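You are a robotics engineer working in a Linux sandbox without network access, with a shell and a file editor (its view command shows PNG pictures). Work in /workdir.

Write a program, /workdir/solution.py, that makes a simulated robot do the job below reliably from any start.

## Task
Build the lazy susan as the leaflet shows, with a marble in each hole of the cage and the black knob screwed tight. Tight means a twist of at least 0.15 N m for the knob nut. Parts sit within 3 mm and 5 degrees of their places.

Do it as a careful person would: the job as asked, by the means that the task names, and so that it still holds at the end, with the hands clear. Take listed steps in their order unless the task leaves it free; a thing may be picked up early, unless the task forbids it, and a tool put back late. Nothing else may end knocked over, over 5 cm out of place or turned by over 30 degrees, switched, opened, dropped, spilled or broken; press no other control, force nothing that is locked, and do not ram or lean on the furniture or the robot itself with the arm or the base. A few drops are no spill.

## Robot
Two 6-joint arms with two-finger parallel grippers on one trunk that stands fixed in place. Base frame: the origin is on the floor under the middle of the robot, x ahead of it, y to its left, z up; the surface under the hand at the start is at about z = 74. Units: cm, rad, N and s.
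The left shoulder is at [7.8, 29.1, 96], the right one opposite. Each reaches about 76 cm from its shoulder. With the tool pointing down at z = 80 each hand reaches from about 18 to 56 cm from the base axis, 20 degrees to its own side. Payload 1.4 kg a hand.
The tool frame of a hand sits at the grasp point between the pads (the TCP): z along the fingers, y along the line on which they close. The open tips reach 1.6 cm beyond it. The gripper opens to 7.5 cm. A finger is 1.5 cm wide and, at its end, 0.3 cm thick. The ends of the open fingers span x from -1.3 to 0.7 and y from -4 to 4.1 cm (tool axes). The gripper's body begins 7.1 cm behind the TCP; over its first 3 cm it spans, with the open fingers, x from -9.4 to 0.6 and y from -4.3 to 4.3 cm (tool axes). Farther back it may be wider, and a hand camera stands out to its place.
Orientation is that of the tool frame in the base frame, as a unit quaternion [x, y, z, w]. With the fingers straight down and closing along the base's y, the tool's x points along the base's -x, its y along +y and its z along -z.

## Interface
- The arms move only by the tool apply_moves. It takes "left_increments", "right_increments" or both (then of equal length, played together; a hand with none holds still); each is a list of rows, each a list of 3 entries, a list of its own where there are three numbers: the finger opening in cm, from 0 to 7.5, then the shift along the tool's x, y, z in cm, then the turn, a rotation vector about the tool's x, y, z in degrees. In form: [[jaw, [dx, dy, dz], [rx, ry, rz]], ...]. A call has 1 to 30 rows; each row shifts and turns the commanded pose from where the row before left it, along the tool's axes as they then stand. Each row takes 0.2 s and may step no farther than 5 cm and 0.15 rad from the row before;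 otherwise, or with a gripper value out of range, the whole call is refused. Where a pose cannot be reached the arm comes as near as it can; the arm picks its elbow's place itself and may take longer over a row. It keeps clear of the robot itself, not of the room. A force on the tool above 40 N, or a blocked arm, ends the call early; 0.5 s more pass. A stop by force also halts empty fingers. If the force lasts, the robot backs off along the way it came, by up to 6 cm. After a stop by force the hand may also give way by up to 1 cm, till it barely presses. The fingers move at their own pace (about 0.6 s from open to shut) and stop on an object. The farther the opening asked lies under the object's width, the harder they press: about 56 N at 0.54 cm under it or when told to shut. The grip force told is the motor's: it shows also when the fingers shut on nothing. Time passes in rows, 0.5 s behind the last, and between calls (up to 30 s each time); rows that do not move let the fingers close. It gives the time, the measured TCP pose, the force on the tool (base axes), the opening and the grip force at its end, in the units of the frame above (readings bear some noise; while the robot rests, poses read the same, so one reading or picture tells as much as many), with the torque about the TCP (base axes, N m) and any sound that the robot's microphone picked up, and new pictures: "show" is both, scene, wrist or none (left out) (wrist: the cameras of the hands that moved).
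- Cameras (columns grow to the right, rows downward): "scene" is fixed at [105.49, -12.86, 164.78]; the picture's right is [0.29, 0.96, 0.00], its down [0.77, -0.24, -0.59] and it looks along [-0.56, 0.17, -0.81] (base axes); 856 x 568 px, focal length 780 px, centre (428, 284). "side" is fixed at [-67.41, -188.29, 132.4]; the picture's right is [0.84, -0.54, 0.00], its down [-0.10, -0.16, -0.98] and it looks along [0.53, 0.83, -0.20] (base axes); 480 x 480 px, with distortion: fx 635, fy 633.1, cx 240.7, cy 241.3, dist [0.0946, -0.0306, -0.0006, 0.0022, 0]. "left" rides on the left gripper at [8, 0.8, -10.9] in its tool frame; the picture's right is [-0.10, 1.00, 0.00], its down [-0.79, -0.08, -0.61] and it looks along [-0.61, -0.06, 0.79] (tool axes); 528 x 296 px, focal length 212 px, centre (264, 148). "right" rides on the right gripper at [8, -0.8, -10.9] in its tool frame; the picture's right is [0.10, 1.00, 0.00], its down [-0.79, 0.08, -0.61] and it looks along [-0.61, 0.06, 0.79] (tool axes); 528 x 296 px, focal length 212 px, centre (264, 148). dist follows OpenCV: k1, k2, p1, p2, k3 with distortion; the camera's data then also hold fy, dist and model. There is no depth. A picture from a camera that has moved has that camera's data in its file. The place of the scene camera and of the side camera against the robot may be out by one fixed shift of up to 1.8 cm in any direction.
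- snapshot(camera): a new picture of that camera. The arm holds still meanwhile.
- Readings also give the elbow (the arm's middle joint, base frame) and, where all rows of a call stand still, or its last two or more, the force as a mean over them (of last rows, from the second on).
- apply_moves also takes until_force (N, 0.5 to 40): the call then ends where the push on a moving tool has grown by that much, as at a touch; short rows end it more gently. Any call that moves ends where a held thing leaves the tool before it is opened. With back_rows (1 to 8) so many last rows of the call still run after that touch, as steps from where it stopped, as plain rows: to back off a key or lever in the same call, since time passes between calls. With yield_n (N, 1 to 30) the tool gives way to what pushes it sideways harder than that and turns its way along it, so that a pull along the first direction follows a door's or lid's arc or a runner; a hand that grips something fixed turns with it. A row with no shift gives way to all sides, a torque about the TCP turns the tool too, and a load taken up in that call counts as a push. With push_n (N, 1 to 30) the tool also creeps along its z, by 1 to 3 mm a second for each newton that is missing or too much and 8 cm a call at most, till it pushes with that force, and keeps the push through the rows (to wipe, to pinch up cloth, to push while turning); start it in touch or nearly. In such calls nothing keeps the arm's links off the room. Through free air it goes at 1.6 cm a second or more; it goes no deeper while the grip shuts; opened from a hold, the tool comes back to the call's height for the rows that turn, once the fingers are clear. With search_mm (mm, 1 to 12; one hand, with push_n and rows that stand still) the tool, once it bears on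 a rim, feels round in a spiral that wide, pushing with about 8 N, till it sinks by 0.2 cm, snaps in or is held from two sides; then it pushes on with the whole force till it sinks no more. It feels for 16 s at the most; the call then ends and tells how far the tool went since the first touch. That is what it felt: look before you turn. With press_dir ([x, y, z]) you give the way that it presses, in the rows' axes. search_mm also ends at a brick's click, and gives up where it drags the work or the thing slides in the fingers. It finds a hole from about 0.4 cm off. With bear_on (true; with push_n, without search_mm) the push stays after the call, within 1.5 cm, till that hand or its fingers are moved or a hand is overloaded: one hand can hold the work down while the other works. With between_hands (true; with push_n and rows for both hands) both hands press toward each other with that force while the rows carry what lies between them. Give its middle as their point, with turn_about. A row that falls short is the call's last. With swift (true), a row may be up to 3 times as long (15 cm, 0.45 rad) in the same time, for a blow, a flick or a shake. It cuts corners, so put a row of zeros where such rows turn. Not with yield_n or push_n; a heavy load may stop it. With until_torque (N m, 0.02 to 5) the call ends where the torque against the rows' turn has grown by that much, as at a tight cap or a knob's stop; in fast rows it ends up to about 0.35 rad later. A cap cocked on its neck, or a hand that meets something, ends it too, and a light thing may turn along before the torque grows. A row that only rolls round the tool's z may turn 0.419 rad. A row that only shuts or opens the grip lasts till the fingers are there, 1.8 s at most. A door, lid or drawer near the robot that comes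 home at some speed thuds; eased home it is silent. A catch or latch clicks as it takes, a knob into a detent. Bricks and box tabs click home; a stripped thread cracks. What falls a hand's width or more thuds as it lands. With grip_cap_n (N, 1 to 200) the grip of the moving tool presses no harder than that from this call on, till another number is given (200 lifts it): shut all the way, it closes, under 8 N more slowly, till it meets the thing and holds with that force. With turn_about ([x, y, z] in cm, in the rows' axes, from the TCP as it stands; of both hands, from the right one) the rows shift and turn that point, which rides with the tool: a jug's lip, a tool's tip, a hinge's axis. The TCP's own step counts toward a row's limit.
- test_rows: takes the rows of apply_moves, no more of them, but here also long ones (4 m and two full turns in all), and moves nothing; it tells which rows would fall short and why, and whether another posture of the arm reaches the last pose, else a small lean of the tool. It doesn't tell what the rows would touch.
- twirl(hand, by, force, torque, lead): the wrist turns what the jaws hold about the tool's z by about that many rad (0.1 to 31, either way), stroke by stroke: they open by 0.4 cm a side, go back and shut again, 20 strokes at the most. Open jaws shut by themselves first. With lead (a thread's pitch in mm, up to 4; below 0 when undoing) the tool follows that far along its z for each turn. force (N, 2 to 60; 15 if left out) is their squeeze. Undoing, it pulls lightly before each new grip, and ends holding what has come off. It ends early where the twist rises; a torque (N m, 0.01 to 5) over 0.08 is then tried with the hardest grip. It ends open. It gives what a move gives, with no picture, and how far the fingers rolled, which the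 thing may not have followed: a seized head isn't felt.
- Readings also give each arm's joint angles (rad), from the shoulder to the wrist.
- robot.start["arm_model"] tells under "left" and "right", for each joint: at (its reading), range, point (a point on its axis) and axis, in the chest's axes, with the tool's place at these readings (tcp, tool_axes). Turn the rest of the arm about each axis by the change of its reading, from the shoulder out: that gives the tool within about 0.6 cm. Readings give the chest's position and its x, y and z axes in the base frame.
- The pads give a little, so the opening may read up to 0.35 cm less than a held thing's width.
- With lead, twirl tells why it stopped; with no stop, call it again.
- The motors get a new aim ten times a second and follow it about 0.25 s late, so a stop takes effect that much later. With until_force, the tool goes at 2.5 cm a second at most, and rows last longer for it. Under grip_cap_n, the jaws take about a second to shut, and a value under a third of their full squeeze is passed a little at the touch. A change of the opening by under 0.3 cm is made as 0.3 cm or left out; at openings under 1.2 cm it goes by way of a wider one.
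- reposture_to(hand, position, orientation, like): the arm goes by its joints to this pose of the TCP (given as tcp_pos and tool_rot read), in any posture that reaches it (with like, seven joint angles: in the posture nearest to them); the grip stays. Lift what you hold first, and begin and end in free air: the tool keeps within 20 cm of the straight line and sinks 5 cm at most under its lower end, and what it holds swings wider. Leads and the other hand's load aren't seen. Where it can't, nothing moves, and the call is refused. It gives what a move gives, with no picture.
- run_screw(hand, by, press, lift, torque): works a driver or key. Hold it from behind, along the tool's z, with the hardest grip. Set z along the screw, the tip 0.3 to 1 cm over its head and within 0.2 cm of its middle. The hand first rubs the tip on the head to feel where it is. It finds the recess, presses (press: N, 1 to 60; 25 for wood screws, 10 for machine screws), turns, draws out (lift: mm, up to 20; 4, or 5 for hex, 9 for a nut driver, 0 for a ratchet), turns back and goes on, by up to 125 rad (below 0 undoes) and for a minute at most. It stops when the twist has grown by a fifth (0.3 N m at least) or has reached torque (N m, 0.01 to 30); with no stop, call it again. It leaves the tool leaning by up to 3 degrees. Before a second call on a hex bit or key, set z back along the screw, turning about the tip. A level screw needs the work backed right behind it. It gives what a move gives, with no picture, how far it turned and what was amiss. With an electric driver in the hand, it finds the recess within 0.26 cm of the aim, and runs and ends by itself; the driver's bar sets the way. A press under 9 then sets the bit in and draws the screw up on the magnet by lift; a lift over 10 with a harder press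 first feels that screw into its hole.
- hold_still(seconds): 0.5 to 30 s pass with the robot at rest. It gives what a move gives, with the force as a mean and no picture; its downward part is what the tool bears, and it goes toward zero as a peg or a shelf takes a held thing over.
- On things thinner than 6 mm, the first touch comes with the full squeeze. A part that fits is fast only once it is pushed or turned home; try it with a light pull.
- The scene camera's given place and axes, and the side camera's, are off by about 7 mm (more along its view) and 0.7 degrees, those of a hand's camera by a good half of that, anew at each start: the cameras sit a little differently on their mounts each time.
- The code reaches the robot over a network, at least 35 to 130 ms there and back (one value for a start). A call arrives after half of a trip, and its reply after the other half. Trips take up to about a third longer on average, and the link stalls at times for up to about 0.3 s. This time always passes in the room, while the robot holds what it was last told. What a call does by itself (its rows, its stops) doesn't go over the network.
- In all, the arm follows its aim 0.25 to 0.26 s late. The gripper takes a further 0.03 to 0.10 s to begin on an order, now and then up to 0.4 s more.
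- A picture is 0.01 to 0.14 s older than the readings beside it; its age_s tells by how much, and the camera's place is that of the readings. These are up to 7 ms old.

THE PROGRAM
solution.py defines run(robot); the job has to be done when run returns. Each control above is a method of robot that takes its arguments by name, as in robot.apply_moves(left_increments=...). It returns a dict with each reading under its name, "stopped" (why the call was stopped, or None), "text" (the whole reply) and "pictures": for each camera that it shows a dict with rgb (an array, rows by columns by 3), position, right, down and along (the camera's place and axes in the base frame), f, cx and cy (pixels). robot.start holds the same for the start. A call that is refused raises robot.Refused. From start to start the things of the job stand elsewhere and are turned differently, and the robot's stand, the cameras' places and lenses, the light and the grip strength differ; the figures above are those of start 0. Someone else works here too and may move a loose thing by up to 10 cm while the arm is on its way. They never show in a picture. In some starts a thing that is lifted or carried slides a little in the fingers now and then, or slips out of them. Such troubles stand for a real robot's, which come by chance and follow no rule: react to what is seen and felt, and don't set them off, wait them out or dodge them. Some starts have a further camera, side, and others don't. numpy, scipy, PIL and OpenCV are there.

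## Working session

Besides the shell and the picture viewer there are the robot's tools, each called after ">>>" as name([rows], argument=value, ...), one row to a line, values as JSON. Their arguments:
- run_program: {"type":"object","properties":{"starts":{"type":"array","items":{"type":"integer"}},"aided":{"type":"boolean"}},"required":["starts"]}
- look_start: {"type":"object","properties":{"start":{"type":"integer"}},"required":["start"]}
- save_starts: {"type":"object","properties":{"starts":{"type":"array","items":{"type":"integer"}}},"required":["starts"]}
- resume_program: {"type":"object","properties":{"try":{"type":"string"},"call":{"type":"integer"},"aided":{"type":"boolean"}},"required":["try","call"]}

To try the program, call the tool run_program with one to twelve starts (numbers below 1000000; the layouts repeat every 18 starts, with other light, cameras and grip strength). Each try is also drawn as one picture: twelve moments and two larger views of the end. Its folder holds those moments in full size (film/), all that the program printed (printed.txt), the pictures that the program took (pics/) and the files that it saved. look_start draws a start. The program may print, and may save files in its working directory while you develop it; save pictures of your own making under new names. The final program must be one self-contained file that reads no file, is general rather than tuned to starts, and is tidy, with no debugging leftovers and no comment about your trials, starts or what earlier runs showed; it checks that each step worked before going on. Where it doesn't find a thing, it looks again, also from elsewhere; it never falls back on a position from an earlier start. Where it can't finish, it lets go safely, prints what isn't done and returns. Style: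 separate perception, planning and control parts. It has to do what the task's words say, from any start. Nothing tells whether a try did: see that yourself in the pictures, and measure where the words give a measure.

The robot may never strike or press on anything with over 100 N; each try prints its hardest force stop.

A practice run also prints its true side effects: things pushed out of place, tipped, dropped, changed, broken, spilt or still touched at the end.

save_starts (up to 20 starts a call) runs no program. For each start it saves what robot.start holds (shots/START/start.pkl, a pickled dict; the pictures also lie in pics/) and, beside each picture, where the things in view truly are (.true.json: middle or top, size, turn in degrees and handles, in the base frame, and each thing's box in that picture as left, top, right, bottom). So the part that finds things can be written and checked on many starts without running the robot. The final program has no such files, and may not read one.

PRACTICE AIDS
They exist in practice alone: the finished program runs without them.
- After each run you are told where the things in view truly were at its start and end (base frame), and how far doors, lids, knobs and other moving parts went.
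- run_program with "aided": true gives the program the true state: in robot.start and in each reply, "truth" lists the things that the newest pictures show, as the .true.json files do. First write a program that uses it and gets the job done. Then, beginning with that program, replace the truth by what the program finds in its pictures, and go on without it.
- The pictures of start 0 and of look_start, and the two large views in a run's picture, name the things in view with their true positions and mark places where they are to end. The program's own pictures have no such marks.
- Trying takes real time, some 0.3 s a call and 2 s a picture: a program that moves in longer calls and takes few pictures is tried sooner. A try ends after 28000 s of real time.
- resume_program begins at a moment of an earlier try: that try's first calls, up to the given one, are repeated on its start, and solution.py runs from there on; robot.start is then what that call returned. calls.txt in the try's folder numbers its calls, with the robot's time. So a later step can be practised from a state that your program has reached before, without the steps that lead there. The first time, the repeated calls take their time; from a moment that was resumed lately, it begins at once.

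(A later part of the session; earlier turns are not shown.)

```bash
cd /workdir; cat src/a_geometry.py src/b_parts.py src/c_arm.py
```

```text
"""Builds the lazy susan: base, bush, cage, six marbles, top, washer, knob nut.

Lengths are in cm and angles in rad. A pose is a 4 x 4 matrix in the base frame.
The sections are: geometry, part models, arm model, perception, planning, control, the job.
"""
from collections import namedtuple
from copy import copy
from itertools import islice

import cv2
import numpy as np
from scipy.spatial.transform import Rotation

# ---------------------------------------------------------------- geometry

DEG = np.pi / 180
ALONG_X, ALONG_Y, UP = np.eye(3)


def unit(v):
    return v / np.maximum(np.linalg.norm(v, axis=-1, keepdims=True), 1e-9)


def rotation(vector):
    return cv2.Rodrigues(np.asarray(vector, float))[0]


def rotation_vector(matrix):
    return Rotation.from_matrix(matrix).as_rotvec()


def make_pose(place=(0, 0, 0), axes=None):
    pose = np.eye(4)
    pose[:3, 3] = place
    if axes is not None:
        pose[:3, :3] = axes
    return pose


def upright(place, yaw=0.0):
    return make_pose(place, rotation(yaw * UP))


def inverse(pose):
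    return make_pose(-pose[:3, :3].T @ pose[:3, 3], pose[:3, :3].T)


def apply(pose, points):
    return np.asarray(points, float) @ pose[:3, :3].T + pose[:3, 3]


def moved(pose, shift, turn=(0, 0, 0)):
    """The pose shifted, and turned about its own origin, along the base's axes."""
    return make_pose(pose[:3, 3] + shift, rotation(turn) @ pose[:3, :3])


def raised(pose, height):
    return moved(pose, height * UP)


def difference(a, b):
    """The shift and turn that take pose b to pose a."""
    return np.r_[a[:3, 3] - b[:3, 3], rotation_vector(a[:3, :3] @ b[:3, :3].T)]


def lever(offset):
    """Maps a small shift and turn about a point to the same motion about a point `offset` away."""
    matrix = np.eye(6)
    matrix[:3, 3:] = np.cross(np.eye(3), offset).T
    return matrix


def spread(across, up, lean, spin):
    """Covariance of a pose from its standard deviations."""
    return np.diag(np.square([across, across, up, lean, lean, spin]))


def turned_covariance(covariance, axes):
    both = np.kron(np.eye(2), axes)
    return both @ covariance @ both.T


def lean_of(pose):
    """The angle between a pose's z axis and the vertical."""
    return np.arccos(np.clip(pose[2, 2], -1, 1))


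def levelled(pose):
    """The pose turned the shortest way so that its z axis is vertical."""
    return moved(pose, 0, unit(np.cross(pose[:3, 2], UP)) * lean_of(pose))


def tool_axes(yaw, tilt, roll=0.0):
    """Fingers that point down and `tilt` forward along the heading `yaw`; with no roll they close level."""
    return rotation(yaw * UP) @ rotation([0, -tilt, 0]) @ rotation(roll * UP) @ np.diag([-1.0, 1.0, -1.0])


def heading(vector):
    return np.arctan2(vector[1], vector[0])


def yaw_of(tool):
    return np.arctan2(-tool[0, 1], tool[1, 1])


def apart(a, b):
    """Level distance between two points."""
    return np.hypot(a[0] - b[0], a[1] - b[1])


# ---------------------------------------------------------------- part models

TABLE_Z = 74.0

# How the colour changes across an edge, outward from the part's axis (weights of log R, G, B).
ANY = (0.0, 0.0, 0.0)
BRIGHTER, DARKER = (0.4, 0.4, 0.2), (-0.4, -0.4, -0.2)
BLUER, REDDER = (-0.8, 0.0, 0.8), (0.8, 0.0, -0.8)
WHITER, WOODIER = (-0.5, 0.1, 0.8), (0.5, -0.1, -0.8)
WARMER = (0.9, 0.2, -0.3)

Solid = namedtuple("Solid", "inner outer low high")
# A ring's `near` tone holds on the half toward the eye; None stands for an edge too faint to use.
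Ring = namedtuple("Ring", "radius z near far at", defaults=[(0, 0)])
Wall = namedtuple("Wall", "radius low high tone")
Ball = namedtuple("Ball", "radius z tone at", defaults=[(0, 0)])
# The colour on a circle about the axis, as ranges of what View.colours measures; glare may wash out a shiny one.
Paint = namedtuple("Paint", "radius z blueness yellowness brightness shiny", defaults=[(-9, 9)] * 3 + [False])
# The point `height` up a part's axis goes `depth` beyond the TCP, and the tips stay above the height `floor`.
Grip = namedtuple("Grip", "height depth floor opening width force")
Outline = namedtuple("Outline", "points tangents outward tones groups")


def subset(outline, keep):
    return Outline(*(field[keep] for field in outline))


def placed(outline, pose):
    turn = pose[:3, :3].T
    return Outline(apply(pose, outline.points), outline.tangents @ turn, outline.outward @ turn, *outline[3:])


def hidden(points, eye, solids):
    """Which points the solids, all about the z axis, hide from the eye."""
    covered, ray = np.zeros(len(points), bool), eye - points
    climb = np.where(abs(ray[:, 2]) < 1e-6, 1e-6, ray[:, 2])
    nearest = -(points * ray)[:, :2].sum(1) / np.maximum((ray[:, :2] ** 2).sum(1), 1e-9)
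    for solid in solids:
        ends = np.array([solid.low + 0.03 - points[:, 2], solid.high - 0.03 - points[:, 2]]) / climb
        enter, leave = np.maximum(ends.min(0), 0), np.minimum(ends.max(0), 1)
        along = np.array([enter, leave, np.clip(nearest, enter, np.maximum(enter, leave))])
        radii = np.linalg.norm(points[:, :2] + along[..., None] * ray[:, :2], axis=-1)
        covered |= (leave > enter) & (radii[2] < solid.outer - 0.03) & (radii.max(0) > solid.inner + 0.03)
    return covered


def circle(first, second, radius, spacing):
    """Unit vectors outward from and along a circle, about `spacing` apart."""
    count = int(np.clip(2 * np.pi * radius / spacing, 10, 120))
    angles = (np.arange(count)[:, None] + 0.5) * 2 * np.pi / count
    return np.cos(angles) * first + np.sin(angles) * second, np.cos(angles) * second - np.sin(angles) * first


def trace(feature, eye, spacing):
    """Points, tangents, outward directions and tones of one feature as seen from the eye."""
    if isinstance(feature, Wall):
        toward, distance = unit(eye * [1, 1, 0]), max(np.hypot(*eye[:2]), 1.01 * feature.radius)
        ahead = feature.radius / distance
        length = (feature.high - feature.low) * distance / np.linalg.norm(eye)
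        count = int(np.clip(length / spacing, 2, 30))
        sides = np.repeat([[-1.0], [1.0]], count, 0)
        outward = ahead * toward + sides * np.sqrt(1 - ahead ** 2) * np.cross(UP, toward)
        heights = np.tile(np.linspace(feature.low, feature.high, count + 2)[1:-1], 2)
        points = feature.radius * outward + heights[:, None] * UP
        return points, np.tile(UP, (2 * count, 1)), outward, np.tile(feature.tone, (2 * count, 1))
    centre = np.r_[feature.at, feature.z]
    toward = unit(eye - centre)
    side = unit(np.cross(UP, toward + 1e-6))
    if isinstance(feature, Ball):
        outward, tangents = circle(side, np.cross(toward, side), feature.radius, spacing)
        ahead = feature.radius / np.linalg.norm(eye - centre)
        points = centre + feature.radius * (ahead * toward + np.sqrt(1 - ahead ** 2) * outward)
        return points, tangents, outward, np.tile(feature.tone, (len(points), 1))
    outward, tangents = circle(side, np.cross(UP, side), feature.radius, spacing)
    points = centre + feature.radius * outward
    near = (outward * (eye - points)).sum(1) > 0
    keep = np.where(near, feature.near is not None, feature.far is not None)
    tones = np.where(near[:, None], feature.near or ANY, feature.far or ANY)
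    return points[keep], tangents[keep], outward[keep], tones[keep]


class Shape:
    """A body of revolution about its z axis, with the origin under its foot.

    `facets` is how far it is from round, and `proof` the share of its edges that a picture has to bear out.
    """

    spins, tries, wobble = [0.0], 12, 0.5 * DEG

    def __init__(self, name, solids, features, paint=None, grip=None, silhouette=False, facets=0.0, proof=0.55):
        self.name, self.solids, self.features, self.paint, self.grip = name, solids, features, paint, grip
        self.silhouette, self.facets, self.proof = silhouette, facets, proof
        self.radius = max(solid.outer for solid in solids)
        self.height = max(solid.high for solid in solids)

    def outline(self, eye, spacing):
        """The edges that can be seen from the eye, in the shape's own frame."""
        traces = [trace(feature, eye, spacing) for feature in self.features]
        groups = np.repeat(np.arange(len(traces)), [len(t[0]) for t in traces])
        outline = Outline(*(np.concatenate(field) for field in zip(*traces)), groups)
        covered = hidden(outline.points, eye, self.solids)
        if self.silhouette:
            covered |= hidden(outline.points, 2 * outline.points - eye, self.solids)
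        return subset(outline, ~covered)

    def centred(self):
        """The shape with only those features that don't depend on its turn about the axis."""
        shape = copy(self)
        shape.features = [feature for feature in self.features if not any(getattr(feature, "at", ()))]
        return shape


class Toppled(Shape):
    """A part that lies on its side or stands on its head, with the origin under the point where it is gripped.

    `looks` is the shape that it shows as, `shine` higher up than it is. `tops` are the directions of the ends
    that may be its top, and `spins` its turns that look different.
    """

    MIDDLE, tries, wobble = 2.8, 4, 5 * DEG

    def __init__(self, part, looks, tops, spins, paint, shine=0.0):
        self.part, self.looks, self.tops, self.spins = part, looks, np.array(tops), spins
        lean = np.arccos(tops[0][2])
        middle = np.interp(lean, [np.pi / 2, np.pi], [part.radius, part.height - self.MIDDLE])
        self.stance = make_pose((middle + shine) * UP, rotation([0, lean, 0])) @ make_pose(-self.MIDDLE * UP)
        grip = part.grip._replace(height=middle, depth=0.2, floor=0.2, opening=5.5)
        super().__init__(part.name, [Solid(0, self.MIDDLE, 0, 2 * middle)], looks.features, paint, grip,
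                         silhouette=True, facets=looks.facets, proof=0.6)

    def outline(self, eye, spacing):
        return placed(self.looks.outline(apply(inverse(self.stance), eye), spacing), self.stance)


def lifted(items, rise):
    """Solids or features, set higher by `rise`."""
    return [item._replace(**{key: getattr(item, key) + rise for key in ("z", "low", "high") if key in item._fields})
            for item in items]


HOLES = [(6.2 * np.cos(k * np.pi / 3), 6.2 * np.sin(k * np.pi / 3)) for k in range(6)]
BOLT_TIP = 9.6

BASE = Shape("base", [Solid(0, 9.5, 0, 2.0), Solid(0, 0.4, 2.0, BOLT_TIP)],
             [Ring(5.0, 2.0, WHITER, WHITER), Ring(7.4, 2.0, WOODIER, WOODIER), Ring(9.5, 2.0, None, ANY),
              Ring(9.5, 0, BRIGHTER, None)],
             Paint(6.2, 2.0, (-1.25, 0.7)), Grip(6.0, 0.0, 2.0, 4.0, 0.75, 200))
BUSH = Shape("bush", [Solid(0.45, 1.0, 0, 5.5)],
             [Ring(0.45, 5.5, BRIGHTER, BRIGHTER), Ring(1.0, 5.5, WOODIER, WOODIER), Wall(1.0, 0, 5.5, ANY),
              Ring(1.0, 0, ANY, None)],
             Paint(0.72, 5.5, (-1.5, 0.7), brightness=(-1.5, 9)), Grip(4.2, 0.0, 0.0, 4.0, 1.9, 200), proof=0.62)
CAGE = Shape("cage", [Solid(1.04, 8.1, 0, 0.71), Solid(1.04, 1.9, 0.71, 2.0)],
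             [Ring(8.11, 0.71, DARKER, WOODIER), Ring(1.04, 2.0, BRIGHTER, BRIGHTER)]
             + [Ring(1.17, 0.71, BRIGHTER, BRIGHTER, hole) for hole in HOLES],
             Paint(4.2, 0.71, (-1.15, 0.7)), Grip(1.55, 1.0, 0.78, 6.0, 3.7, 200))
MARBLE = Shape("marble", [Solid(0, 0.7, 0.4, 1.8), Solid(0, 1.0, 0.8, 1.4)], [Ball(1.05, 1.1, REDDER)],
               Paint(0.55, 1.1, (0.3, 9)), Grip(1.1, 0.85, 0.2, 3.6, 2.1, 15))
TOP = Shape("top", [Solid(1.05, 11.1, 0, 1.2), Solid(10.7, 11.1, 1.2, 2.3), Solid(1.05, 2.19, 1.2, 2.97)],
            [Ring(11.15, 2.1, DARKER, None), Ring(11.36, 2.07, None, ANY), Ring(10.74, 2.3, None, BRIGHTER),
             Ring(10.43, 1.22, None, DARKER), Ring(2.2, 2.97, DARKER, None), Ring(2.2, 1.3, BRIGHTER, None),
             Ring(1.05, 3.2, BRIGHTER, BRIGHTER)],
            Paint(6.2, 1.2, (-3.0, -0.5)), Grip(2.3, 1.0, 1.3, 6.5, 4.3, 200))
WASHER = Shape("washer", [Solid(0.45, 1.6, 0, 0.9)],
               [Ring(1.585, 0.9, ANY, ANY), Ring(1.585, 0, BLUER, None), Ring(0.45, 0.9, BRIGHTER, BRIGHTER)],
               Paint(1.05, 0.9, yellowness=(0.7, 9), shiny=True), Grip(0.55, 1.25, 0.07, 5.0, 3.1, 200), proof=0.7)
KNOB = Shape("knob", [Solid(0, 1.14, 0, 2.0), Solid(0, 1.73, 2.0, 3.69), Solid(0, 1.4, 3.69, 4.1)],
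             [Ring(1.4, 4.1, None, ANY), Ring(1.73, 3.69, None, WARMER), Wall(1.73, 2.0, 3.69, WARMER),
              Ring(1.73, 2.0, WARMER, None), Wall(1.14, 0, 1.35, WARMER), Ring(1.14, 0, WARMER, None)],
             Paint(0.9, 2.3, (-1.15, 0.7), brightness=(-9, 0.2)), Grip(3.0, 0.6, 2.2, 5.5, 3.4, 25),
             silhouette=True, facets=0.04, proof=0.6)

# The flanks of a lying bush mirror what it lies on, so it shows as the grey band along its back.
LESS_GREY = (0.67, -0.03, -0.8)
BUSH_BAND = Shape("bush", [Solid(0, 0.72, 0, 5.5)],
                  [Wall(0.72, 0, 2.75, LESS_GREY), Wall(0.72, 2.75, 5.5, LESS_GREY)]
                  + [Ring(0.72, z, LESS_GREY, LESS_GREY) for z in (0, 5.5)], silhouette=True, facets=0.15)
KNOB_ALL_ROUND = Shape("knob", KNOB.solids,
                       [Ring(*ring, WARMER, WARMER) for ring in ((1.14, 0), (1.73, 2.0), (1.73, 3.69), (1.4, 4.1))]
                       + [Wall(1.14, 0, 1.35, WARMER), Wall(1.73, 2.0, 3.69, WARMER)], silhouette=True, facets=0.04)
SPINS = np.arange(0, 360, 15) * DEG
TOPPLED = {BUSH: [Toppled(BUSH, BUSH_BAND, [ALONG_X, -ALONG_X], SPINS[:12], Paint(0.3, 1.4, (-0.6, 0.7)), 0.3)],
           KNOB: [Toppled(KNOB, KNOB_ALL_ROUND, [ALONG_X], SPINS, KNOB.paint._replace(z=1.7)),
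                  Toppled(KNOB, KNOB_ALL_ROUND, [-UP], SPINS[:1], KNOB.paint._replace(z=1.3))]}

# How high each part's foot lies over the table when it sits in its place.
SEATS = {BUSH: 2.0, CAGE: 2.08, MARBLE: 2.0, TOP: 4.2, WASHER: 7.45, KNOB: 8.35}


def stances(part):
    """The shapes that a loose part may show as."""
    return [part, *TOPPLED.get(part, [])]


def assembly(parts, filled=()):
    """The base with these parts on it and marbles in these holes, with the edges that then show."""
    solids = BASE.solids + [solid for part in parts for solid in lifted(part.solids, SEATS[part])]
    if TOP in parts:
        features = lifted(TOP.features[:-1], SEATS[TOP])
        features += lifted(WASHER.features[:2], SEATS[WASHER]) if WASHER in parts else []
    elif CAGE in parts:
        empty = [feature for feature in CAGE.features[2:] if feature.at not in filled]
        marbles = [MARBLE.features[0]._replace(at=hole) for hole in filled]
        features = BASE.features[2:] + lifted(CAGE.features[:1] + empty, SEATS[CAGE]) + lifted(marbles, SEATS[MARBLE])
    else:
        features = BASE.features
    clear = 0.2 + max([7.5] + [SEATS[part] + part.height for part in parts])
    return Shape("stack", solids, features, grip=BASE.grip._replace(height=clear + 0.6, depth=1.0, floor=clear))


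# A finger's corners in the tool frame, with y counted outward from its pad.
FINGER = np.array([[-4.61, 0, -4.43], [-1.18, 0, 0.7], [-0.27, 0, 1.52], [0.46, 0, 1.58], [0.65, 0.24, 1.44],
                   [0.66, 0.5, -0.04], [0.69, 0.72, -1.35], [0.71, 1.83, -4.03], [0.7, 3.6, -6.0],
                   [-4.6, 3.6, -7.0], [-4.6, 0, -7.0], [0.7, 0, -7.0]])


class Fingers:
    """The outline of a hand's own two fingers in its camera, in the tool frame."""

    # Two corners, the direction away from the finger, and how many points lie between.
    EDGES = [(0, 1, (-1, 0, 0.6), 14), (1, 2, (-1, 0, 0.8), 3), (3, 4, (0, 0, 1), 3), (4, 5, (0, 1, 0), 8),
             (5, 6, (0, 1, 0), 8), (6, 7, (0, 1, 0), 10)]
    radius, height, facets, silhouette = 0, 0, 0, False

    def __init__(self, opening):
        self.corners = [(FINGER + [0, opening / 2, 0]) * [1, side, 1] for side in (-1, 1)]

    def outline(self, eye, spacing):
        rows = [(corners[a] + (k + 0.5) / count * (corners[b] - corners[a]), unit(corners[b] - corners[a]),
                 np.multiply(away, [1, side, 1]), BRIGHTER, 0)
                for side, corners in zip((-1, 1), self.corners)
                for a, b, away, count in self.EDGES for k in range(count)]
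        return Outline(*(np.array(field) for field in zip(*rows)))

    def hulls(self):
        """Sets of corners whose convex hulls cover the fingers, and one for the rack behind them."""
        fingers = [corners[piece] for corners in self.corners for piece in (np.r_[0:8], np.r_[0, 7:12])]
        return fingers, np.array([[x, y, -6.5] for x in (-9.4, 0.6) for y in (-4.8, 4.8)])


# ---------------------------------------------------------------- arm model

JOINTS = [0, 1, 3, 4, 5, 6]
# A level thing on the table as a hand's camera saw it. Sightings with one `landmark` share its place.
Sighting = namedtuple("Sighting", "joints reading in_camera covariance landmark")


class ArmModel:
    """One arm's kinematics as its motors tell them, and the learnt errors of those readings."""

    # Joint offsets, give under the arm's weight, camera shift and turn, the foot's shift and turn.
    ERROR_SIGMA = np.r_[np.array([0.5, 1, 1, 3, 3, 3]) * DEG, np.array([0.15, 0.2, 0.5, 1]) * DEG,
                        [0.1] * 3, [0.3 * DEG] * 3, 0.2, 0.2, 0.4, 0.4 * DEG, 0.7 * DEG, 0.2 * DEG]
    LINK_MASSES = np.array([1.4, 1.0, 0.5, 0.9])
    HAND_CORNERS = [[x, side * y, z] for side in (-1, 1)
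                    for x, y, z in [(0, 4.5, 0), (1, 7, -7), (-7, 6, -8), (9.5, 0, -10.5)]]

    def __init__(self, start, side, mount):
        model = start["arm_model"][side]
        chest = make_pose(start["chest position"], np.array(start["chest axes"]).T)
        self.home = np.array(model["at"])[JOINTS]
        self.limits = np.array(model["range"])[JOINTS]
        self.points = apply(chest, np.array(model["point"])[JOINTS])
        self.axes = unit(np.array(model["axis"])[JOINTS] @ chest[:3, :3].T)
        axes = Rotation.from_matrix(np.array(model["tool_axes"]).T).as_matrix()
        self.tool = chest @ make_pose(model["tcp"], axes)
        self.foot = self.points[0]
        self.errors = np.zeros(len(self.ERROR_SIGMA))
        self.covariance = np.diag(self.ERROR_SIGMA ** 2)
        self.mount = mount
        self.sightings = []
        self.origin = np.zeros(3)

    def chain(self, joints):
        """The tool's pose, and each joint's axis and a point on it."""
        turn, shift, axes, points = np.eye(3), np.zeros(3), [], []
        for axis, point, angle in zip(self.axes, self.points, joints - self.home):
            axes.append(turn @ axis)
            points.append(turn @ point + shift)
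            turn = turn @ rotation(axis * angle)
            shift = points[-1] - turn @ point
        return make_pose(shift, turn) @ self.tool, np.array(axes), np.array(points)

    @staticmethod
    def jacobian(place, axes, points):
        return np.r_[np.cross(axes, place - points).T, axes.T]

    def solve(self, pose, guess=None):
        """Joint angles for a pose as read, or None where it is out of reach."""
        if guess is None:
            guess = self.home.copy()
            guess[1:] = 0.4, 1.5, 1.0, 1.57, 0
            swing = heading(pose[:3, 3] - self.foot) - heading(self.points[3] - self.foot)
            guess[0] += swing * self.axes[0, 2]
        joints, weight = guess.copy(), np.array([1, 1, 1, 20, 20, 20])
        for _ in range(30):
            tool, axes, points = self.chain(joints)
            miss = weight * difference(pose, tool)
            if np.linalg.norm(miss) < 2e-3:
                return joints
            slope = weight[:, None] * self.jacobian(tool[:3, 3], axes, points)
            step = np.linalg.solve(slope.T @ slope + 0.05 * np.eye(6), slope.T @ miss)
            joints = np.clip(joints + step / max(1, 2 * abs(step).max()), *self.limits.T)
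        return None

    def swing(self, joints, point, shift):
        """The tool's turn when the three big joints alone shift a point that rides on it."""
        _, axes, points = self.chain(joints)
        slope = self.jacobian(point, axes[:3], points[:3])
        return slope[3:] @ np.linalg.solve(slope[:3], shift)

    def weight_moments(self, joints):
        """Roughly the moments (N m) that the arm's weight puts on its joints."""
        tool, axes, points = self.chain(joints)
        centres = [points[1:3].mean(0), points[2:4].mean(0), points[4], points[5] + 4 * tool[:3, 2]]
        moments = np.zeros(6)
        for joint, first in zip((1, 2, 3, 4), (0, 1, 2, 3)):
            arm = self.LINK_MASSES[first:] @ (centres[first:] - points[joint])
            moments[joint] = axes[joint] @ np.cross(arm, -0.098 * UP)
        return moments

    def correct(self, joints, tool):
        """The camera's true pose for a tool pose as read, and its derivatives by the errors."""
        e, moments = self.errors, self.weight_moments(joints)
        bent, axes, points = self.chain(joints + e[:6] + np.r_[0, e[6:10], 0] * moments)
        foot = moved(make_pose(self.foot), e[16:19] + self.origin, e[19:22]) @ make_pose(-self.foot)
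        flange = foot @ bent @ inverse(self.chain(joints)[0]) @ tool
        camera = flange @ moved(self.mount, e[10:13], e[13:16])
        by_joint = self.jacobian(camera[:3, 3], axes, points)
        slope = np.c_[by_joint, (by_joint * moments)[:, 1:5], np.kron(np.eye(2), flange[:3, :3]),
                      lever(camera[:3, 3] - self.foot)]
        return camera, slope

    def true_tool(self, joints, tool):
        return self.correct(joints, tool)[0] @ inverse(self.mount)

    def as_read(self, pose, guess=None):
        """The reading and the joint angles at which the fingers truly have this pose."""
        tool, joints = pose, guess
        if joints is None:
            joints = self.solve(moved(pose, 6 * unit(self.foot - pose[:3, 3])))
        for _ in range(3):
            if joints is None:
                break
            read = self.chain(joints)[0]
            tool = read @ inverse(self.true_tool(joints, read)) @ pose
            joints = self.solve(tool, joints)
        return tool, joints

    def reaches(self, pose, margin=2.0):
        """Whether the arm gets to this pose with a margin to stretch farther and to turn every joint."""
        joints = self.as_read(moved(pose, margin * self.outward(pose[:3, 3])))[1]
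        return joints is not None and (abs(joints[:, None] - self.limits) > 0.05).all()

    def clears_body(self, pose):
        """Whether the hand keeps off the arm's own column and off the beam that carries both arms."""
        corners = apply(pose, self.HAND_CORNERS) - self.foot
        by_beam, by_column = corners[corners[:, 2] < -5.4], corners[corners[:, 2] < 15]
        return (by_beam[:, 0] > 11).all() and (np.hypot(*by_column.T[:2]) > 7.5).all()

    def outward(self, point):
        return unit((point - self.foot) * [1, 1, 0])

    def bearing(self, point):
        return heading(point - self.foot)

    def learn(self, sighting):
        """Fits the errors so that all sightings so far show their landmarks level, on the table and in one place."""
        self.sightings.append(sighting)
        landmarks = sorted({s.landmark for s in self.sightings})
        count = len(self.errors)
        known = np.diag(np.r_[self.ERROR_SIGMA ** -2, np.full(2 * len(landmarks), 1e-8)])
        for _ in range(3):
            equations = [self.equations(s, np.equal(landmarks, s.landmark)) for s in self.sightings]
            slopes, misses = (np.array(field) for field in zip(*equations))
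            pull, trust = -known[:, :count] @ self.errors, np.ones(len(misses))
            for _ in range(4):
                normal = known + np.einsum("k,kia,kib->ab", trust, slopes, slopes)
                step = np.linalg.solve(normal, pull + np.einsum("k,kia,ki->a", trust, slopes, misses))
                trust = 1 / (1 + ((misses - slopes @ step) ** 2).sum(1) / 15)
            self.errors = self.errors + step[:count]
        self.covariance = np.linalg.inv(normal)[:count, :count]

    def equations(self, sighting, landmark):
        """A sighting's five whitened equations in the errors and the landmarks' places."""
        camera, slope = self.correct(sighting.joints, sighting.reading)
        seen = camera @ sighting.in_camera
        outward = lever(seen[:3, 3] - camera[:3, 3])
        noise = (sighting.covariance + outward @ spread(0.08, 0.08, 0.15 * DEG, 0.15 * DEG) @ outward.T)[:5, :5]
        whiten = np.linalg.inv(np.linalg.cholesky(noise))
        miss = np.r_[TABLE_Z * UP - seen[:3, 3], np.cross(seen[:3, 2], UP)[:2]]
        return whiten @ np.c_[(outward @ slope)[:5], -np.kron(landmark, np.eye(5, 2))], whiten @ miss
```

```bash
cd /workdir; cat src/d_perception.py
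```

```text
# ---------------------------------------------------------------- perception

GAMMA = 2.2
# Where something is believed to be; `support` is the share of its edges in view that a picture bore out.
Thing = namedtuple("Thing", "shape pose covariance support", defaults=[0.0])


class View:
    """A hand camera's picture, its pose with the covariance `doubt`, and the fingers that hide part of it."""

    def __init__(self, picture, camera, doubt, tool=None, opening=0.0):
        self.light = cv2.GaussianBlur((picture["rgb"].astype("f4") / 255) ** GAMMA, (0, 0), 0.6)
        self.camera, self.eye, self.doubt, self.tool, self.opening = camera, camera[:3, 3], doubt, tool, opening
        self.focal, self.centre = picture["f"], np.array([picture["cx"], picture["cy"]]) - 0.5
        self.size = np.array(self.light.shape[1::-1])
        self.gradients = {}
        self.fingers, self.rack = np.zeros((2, *self.light.shape[:2]), np.uint8)
        if tool is not None:
            fingers, rack = Fingers(opening).hulls()
            for mask, corners in [(self.fingers, piece) for piece in fingers] + [(self.rack, rack)]:
                hull = cv2.convexHull(np.int32(np.round(self.project(apply(tool, corners)))))
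                cv2.fillPoly(mask, [hull], 1)
                cv2.polylines(mask, [hull], True, 1, 7)
        self.brightness = np.median(self.light.mean(2)[(self.fingers | self.rack) == 0])

    def project(self, points):
        local = (points - self.eye) @ self.camera[:3, :3]
        return self.focal * local[..., :2] / np.maximum(local[..., 2:], 0.5) + self.centre

    def pixel_size(self, point):
        return max((point - self.eye) @ self.camera[:3, 2], 5.0) / self.focal

    def doubt_at(self, point):
        """The covariance that the camera's own uncertain pose lends to a thing at this point."""
        outward = lever(point - self.eye)
        return outward @ self.doubt @ outward.T

    def cells(self, pixels):
        column, row = np.moveaxis(np.clip(np.round(pixels), 0, self.size - 1).astype(int), -1, 0)
        return row, column

    def shows(self, points, dark=False):
        """Which points lie in the picture and clear of the hand; a dark thing is lost against the fingers."""
        pixels = self.project(points)
        cells = self.cells(pixels)
        free = self.fingers[cells] == 0
        if self.tool is not None and not dark:
            free |= abs((points - self.tool[:3, 3]) @ self.tool[:3, 1]) < self.opening / 2 - 0.25
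        return free & (self.rack[cells] == 0) & ((pixels >= 3) & (pixels < self.size - 3)).all(-1)

    def hides(self, points, things, margin):
        """Which points lie behind any of these things."""
        covered = np.zeros(len(points), bool)
        for thing in things:
            back = inverse(thing.pose)
            grown = [Solid(0, s.outer + margin, s.low - margin / 2, s.high + margin / 2) for s in thing.shape.solids]
            covered |= hidden(apply(back, points), apply(back, self.eye), grown)
        return covered

    def edges(self, shape, pose, spacing, blockers):
        """A shape's outline in the base frame, with its pixels and their normals."""
        size = self.pixel_size(pose[:3, 3])
        outline = placed(shape.outline(apply(inverse(pose), self.eye), spacing * size), pose)
        outline = subset(outline, ~self.hides(outline.points, blockers, 2 * size))
        pixels = self.project(outline.points)
        normals = unit(self.project(outline.points + 0.01 * outline.tangents) - pixels)[:, ::-1] * [1, -1]
        away = self.project(outline.points + 0.01 * outline.outward) - pixels
        return outline, pixels, normals * np.where((away * normals).sum(1) < 0, -1, 1)[:, None]

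    def gradient(self, blur):
        """Steps of log colour along the columns and the rows."""
        if blur not in self.gradients:
            smooth = cv2.GaussianBlur(np.log(self.light + 0.01), (0, 0), blur) * (blur + 0.7)
            self.gradients[blur] = np.stack([cv2.Sobel(smooth, -1, 1, 0), cv2.Sobel(smooth, -1, 0, 1)], 2) / 4
        return self.gradients[blur]

    def find_edges(self, pixels, normals, tones, reach):
        """For each pixel, the offset along its normal of the likeliest edge, and that edge's contrast."""
        offsets = np.arange(-reach - 1, reach + 1.01, 0.5)
        line = pixels[:, None] + offsets[:, None] * normals[:, None]
        beside = normals[:, None, ::-1] * [1, -1]
        profile = sum(cv2.remap(self.light, (line + k * beside).astype("f4"), None, cv2.INTER_CUBIC,
                                borderMode=cv2.BORDER_REPLICATE) for k in (-1, 0, 1)) / 3
        steps = (profile[:, 2:] - profile[:, :-2]) / (abs(profile.mean(1, keepdims=True)) + 0.01)
        response = np.where(tones.any(1)[:, None], (steps * tones[:, None]).sum(-1),
                            0.55 * np.linalg.norm(steps, axis=-1))
        before, middle, after = response[:, :-2], response[:, 1:-1], response[:, 2:]
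        offsets = offsets[2:-2]
        liking = np.sqrt(np.maximum(middle, 0)) * np.exp(-0.5 * (offsets / reach) ** 2)
        liking *= (middle >= before) & (middle > after)
        best = np.arange(len(pixels)), liking.argmax(1)
        bend = np.minimum(before[best] - 2 * middle[best] + after[best], -1e-6)
        between = np.clip(0.25 * (before[best] - after[best]) / bend, -0.5, 0.5)
        return offsets[best[1]] + between, np.where(liking[best] > 0, middle[best], 0)

    def colours(self, points):
        """The logs of blueness, yellowness and brightness (against the whole picture's) at these points."""
        red, green, blue = np.moveaxis(self.light[self.cells(self.project(points))] + 0.004, -1, 0)
        return np.log([blue / red, green ** 2 / (red * blue), (red + green + blue) / (3 * self.brightness)])

    def clutter(self, points, sharp_only=False):
        """How strong an edge shows at each point (0 to 1); unseen points count as doubtful."""
        cells = self.cells(self.project(points))
        fine, coarse = (np.sqrt((self.gradient(blur)[cells] ** 2).sum((-1, -2)) / 3) for blur in (1.0, 3.0))
        strength = 1.6 * fine - 0.8 * coarse if sharp_only else fine
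        return np.where(self.shows(points, dark=True), np.clip((strength - 0.12) / 0.2, 0, 1), 0.1)


def painted(view, shape, pose, shifts=np.zeros((1, 3))):
    """Whether the picture has the shape's colour at each of these shifts of a pose."""
    paint = shape.paint
    points = apply(pose, paint.radius * circle(ALONG_X, ALONG_Y, 1, 0.5)[0] + paint.z * UP) + shifts[:, None]
    shown = view.shows(points)
    colours = view.colours(points)
    right = np.all([(low < value) & (value < high) for value, (low, high) in zip(colours, paint[2:5])], 0)
    right |= paint.shiny & (colours[2] > 0.25)
    return (right & shown).sum(1) > 0.6 * shown.sum(1)


def match(view, shape, pose, shifts, blur, blockers=()):
    """How well the picture shows the shape at each of these small shifts of a pose (-1 to 1)."""
    outline, _, normals = view.edges(shape, pose, 2 * blur + 1, blockers)
    if len(normals) < 6:
        return np.zeros(len(shifts))
    signed, members = outline.tones.any(1), np.bincount(outline.groups)
    tones = np.where(signed[:, None], outline.tones, BRIGHTER)
    scores = []
    for chunk in np.array_split(shifts, len(shifts) // 2000 + 1):
        points = outline.points + chunk[:, None]
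        steps = np.einsum("knac,nc->kna", view.gradient(blur)[view.cells(view.project(points))], tones)
        across, along = (steps * normals).sum(-1), (steps * normals[:, ::-1] * [1, -1]).sum(-1)
        strength = np.where(signed, across, abs(across)) - abs(along)
        weights = view.shows(points, shape.silhouette) / np.sqrt(members[outline.groups])
        whole = np.maximum(weights.sum(1), 0.55 * np.sqrt(members).sum())
        scores.append((weights * strength / (abs(strength) + 0.12)).sum(1) / whole)
    return np.concatenate(scores)


def grid(*spans):
    """All sums of steps along the given (direction, reach, step) spans."""
    shifts = np.zeros((1, 3))
    for direction, reach, step in spans:
        count = np.round(reach / step)
        line = np.arange(-count, count + 1)[:, None] * step * np.asarray(direction)
        shifts = (shifts[:, None] + line).reshape(-1, 3)
    return shifts


def refine(view, shape, pose, prior, covariance, blockers=(), reaches=(3, 2, 1.5, 1.5)):
    """Pulls a pose onto the picture's edges, weighed against a prior pose with this covariance."""
    known, slack = np.linalg.inv(covariance), shape.facets / view.pixel_size(pose[:3, 3])
    for reach in np.add(reaches, slack):
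        outline, pixels, normals = view.edges(shape, pose, 2.5, blockers)
        shown = view.shows(outline.points, shape.silhouette)
        outline, pixels, normals = subset(outline, shown), pixels[shown], normals[shown]
        if len(pixels) < 8:
            return Thing(shape, prior, covariance)
        misses, contrasts = view.find_edges(pixels, normals, outline.tones, reach)
        local = (outline.points - view.eye) @ view.camera[:3, :3]
        by_point = np.c_[normals, -(normals * local[:, :2]).sum(1) / local[:, 2]] @ view.camera[:3, :3].T
        by_point *= view.focal / local[:, 2:]
        # Each feature's edge may also lie a little inward or outward as a whole.
        members = np.eye(outline.groups.max() + 1)[outline.groups]
        slope = np.c_[by_point, np.cross(outline.points - pose[:3, 3], by_point), members]
        held = np.eye(slope.shape[1]) / 0.2 ** 2
        held[:6, :6] = known
        pull = np.r_[known @ difference(prior, pose), np.zeros(members.shape[1])]
        trust, left = contrasts ** 2 / (contrasts ** 2 + 0.08 ** 2) / (0.4 + slack) ** 2, misses
        for width in (reach, 0.5 * reach, 0.3 * reach + 0.5 * slack):
            weighted = slope.T * trust / (1 + (left / width) ** 2)
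            normal = weighted @ slope + held
            step = np.linalg.solve(normal, weighted @ misses + pull)
            left = misses - slope @ step
        pose = moved(pose, step[:3], step[3:6])
    shares = 1 / np.sqrt(members.sum(0))[outline.groups]
    support = np.average((abs(left) < 0.8 + slack) * np.minimum(contrasts / 0.08, 1), weights=shares)
    return Thing(shape, pose, np.linalg.inv(normal)[:6, :6], support)


def locate(view, shape, prior, covariance, blockers=()):
    """Looks for a shape wherever the prior's covariance lets it be, and fits it there."""
    middle = apply(prior, [0, 0, shape.height / 2])
    size, sight = view.pixel_size(middle), unit(middle - view.eye)
    variances, directions = np.linalg.eigh(covariance[:3, :3])
    spans, blur = [], 1.0 if shape.radius < 15 * size or variances[2] < (4 * size) ** 2 else 2.0
    for sigma, direction in zip(np.sqrt(variances), directions.T):
        in_picture = np.linalg.norm(np.cross(direction, sight)) + shape.radius / (size * view.focal)
        spans.append((direction, 3 * sigma, max(1.5 * blur * size / min(in_picture, 1.0), sigma / 6)))
    shifts = grid(*spans)
    distances = np.einsum("ka,ab,kb->k", shifts, np.linalg.inv(covariance[:3, :3]), shifts)
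    shifts, distances = shifts[distances < 10], distances[distances < 10]
    scores = match(view, shape, prior, shifts, blur, blockers) - 0.005 * distances
    start = moved(prior, shifts[scores.argmax()])
    return refine(view, shape, start, prior, covariance, blockers, (2 + 1.5 * blur, 3, 2, 1.5, 1.5))


def recognise(view, thing, blockers=()):
    """The thing where the picture shows it, near where it was believed to be; None if it isn't there.

    Its colour has to be right too, unless it is large in the picture and nearly all its edges fit.
    """
    shape, pose = thing.shape, thing.pose
    covariance = thing.covariance + view.doubt_at(pose[:3, 3])
    round_shape = shape.centred()
    if len(round_shape.features) < len(shape.features) and covariance[5, 5] > (3 * DEG) ** 2:
        rough = locate(view, round_shape, pose, covariance, blockers).pose
        spins = [upright(0, angle) for angle in np.arange(-30, 30, 2) * DEG]
        spin = max(spins, key=lambda s: match(view, shape, rough @ s, np.zeros((1, 3)), 1.0, blockers)[0])
        fit = refine(view, shape, rough @ spin, pose @ spin, covariance, blockers)
    else:
        fit = locate(view, shape, pose, covariance, blockers)
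    if fit.support > 0.92 and shape.radius > 12 * view.pixel_size(fit.pose[:3, 3]):
        return fit
    return fit if fit.support > shape.proof and (not shape.paint or painted(view, shape, fit.pose)[0]) else None


def scan(view, shape, place, reach, rise=0.5, blockers=()):
    """Things of this shape within `reach` of a place and about `rise` of its height, likeliest first."""
    cell, round_shape, hits = 6.0, shape.centred(), []
    for centre in place + grid((ALONG_X, reach, cell), (ALONG_Y, reach, cell)):
        pixel, size = view.project(centre), view.pixel_size(centre)
        drop = view.eye[2] - centre[2]
        if (pixel < -20).any() or (pixel > view.size + 20).any() or apart(centre, view.eye) > 2.2 * drop:
            continue
        blur = 1.0 if shape.radius < 15 * size else 2.0
        step, depth = 1.5 * blur * size, rise + np.sqrt(view.doubt_at(centre)[2, 2])
        sight = (view.eye - centre) / drop
        shifts = grid((ALONG_X, cell / 2, step), (ALONG_Y, cell / 2, step), (sight, depth, step * drop / shape.radius))
        if shape.paint:
            shifts = shifts[painted(view, shape, upright(centre), shifts)]
        for spin in shape.spins if len(shifts) else ():
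            scores = match(view, round_shape, upright(centre, spin), shifts, blur, blockers)
            hits += [(scores[k], centre + shifts[k], spin) for k in np.flatnonzero(scores > 0.2)]
    tried, found = {spin: [] for spin in shape.spins}, []
    for _, spot, spin in sorted(hits, key=lambda hit: -hit[0]):
        if len(tried[spin]) < shape.tries and all(apart(spot, other) > 1.6 * shape.radius for other in tried[spin]):
            tried[spin].append(spot)
            guess = Thing(shape, upright(spot, spin), spread(0.3, rise, shape.wobble, 30 * DEG))
            found.append(recognise(view, guess, blockers))
    return sorted(filter(None, found), key=lambda thing: -thing.support)


def find_again(view, thing, reach=12.0, blockers=(), wanted=lambda thing: True):
    """The thing where it was believed to be, or else the nearest like it within reach; None if there is none."""
    found = recognise(view, thing, blockers)
    if found and wanted(found):
        return found
    others = filter(wanted, scan(view, thing.shape, thing.pose[:3, 3], reach, blockers=blockers))
    return min(others, key=lambda other: apart(other.pose[:3, 3], thing.pose[:3, 3]) - 50 * other.support, default=None)


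def agreed(views, thing):
    """A thing where the sight lines to its fits in several views meet, with the mean of their support."""
    shape, covariance = thing.shape, spread(0.4, 0.5, thing.shape.wobble, 8 * DEG)
    fits = [locate(view, shape, thing.pose, covariance) for view in views]
    middles = np.array([apply(fit.pose, shape.grip.height * UP) for fit in fits])
    sights = unit(middles - [view.eye for view in views])
    weights = [(fit.support + 0.01) ** 4 * (np.eye(3) - 0.98 * np.outer(s, s)) for fit, s in zip(fits, sights)]
    middle = np.linalg.solve(sum(weights), np.einsum("kab,kb->a", weights, middles))
    best = np.argmax([fit.support for fit in fits])
    return Thing(shape, moved(fits[best].pose, middle - middles[best]), spread(0.25, 0.25, shape.wobble, 5 * DEG),
                 np.mean([fit.support for fit in fits]))


def find_stance(views, part, place):
    """The part near a place, standing or toppled as the views best agree on; None if they don't show it."""
    sightings = [thing for view in views for shape in stances(part) for thing in scan(view, shape, place, 3, 0.8)[:4]]
    likely = [thing for thing in (agreed(views, sighting) for sighting in sightings) if thing.support > 0.68]
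    return max(likely, key=lambda thing: thing.support + 0.06 * (thing.shape is part), default=None)


def on_table(pose):
    """The level pose on the table right under this one."""
    return upright(np.r_[pose[:2, 3], TABLE_Z], heading(pose[:3, 0]))


def at_rest(thing, across=0.2):
    """What to expect of a thing that was just seen, given that it stands level."""
    up = np.sqrt(thing.covariance[2, 2] + 0.1 ** 2)
    return thing._replace(pose=levelled(thing.pose), covariance=spread(across, up, 0.3 * DEG, 5 * DEG))


def measure_mount(picture, opening, mount):
    """The camera's pose in the frame of the fingers, from where it shows them; None if they aren't clear."""
    outward = lever(-mount[:3, 3])
    covariance = outward @ spread(0.3, 0.3, 0.3 * DEG, 0.3 * DEG) @ outward.T
    fit = locate(View(picture, mount, None), Fingers(opening), np.eye(4), covariance)
    return inverse(fit.pose) @ mount if fit.support > 0.6 else None


def measure_load(view, load):
    """Where a held part lies now, in the tool frame; None if it doesn't show between the fingers."""
    outward = lever(load.pose[:3, 3] - [0, 0, 0.8])
    ahead, pivot, slacks = (0.1, 0.1, (0.3, 1)) if load.shape is MARBLE else (0.3, 2.5, (0.3, 1, 3))
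    fits = []
    for slack in slacks:
        in_grip = np.diag(np.square([ahead * slack, 0.05, 0.3 * slack, 0.7 * DEG, pivot * slack * DEG, 0.7 * DEG]))
        covariance = turned_covariance(outward @ in_grip @ outward.T, view.tool[:3, :3])
        fits.append(locate(view, load.shape, view.tool @ load.pose, covariance))
    fit = fits[np.argmax([fit.support - 0.08 * k for k, fit in enumerate(fits)])]
    return fit._replace(pose=inverse(view.tool) @ fit.pose) if fit.support > 0.45 else None


def filled_holes(view, stack, before):
    """The cage's holes that hold a marble; one that the picture doesn't show stays as it was before."""
    filled = []
    for hole in HOLES:
        seat = stack.pose @ make_pose([*hole, SEATS[MARBLE]])
        points = apply(seat, MARBLE.paint.radius * circle(ALONG_X, ALONG_Y, 1, 0.5)[0] + MARBLE.paint.z * UP)
        shown = view.shows(points, dark=True) & ~view.hides(points, [stack._replace(shape=assembly([BUSH]))], 0.3)
        blue = view.colours(points)[0] > MARBLE.paint.blueness[0]
        if blue[shown].mean() > 0.6 if shown.mean() > 0.4 else hole in before:
            filled.append(hole)
    return filled
```

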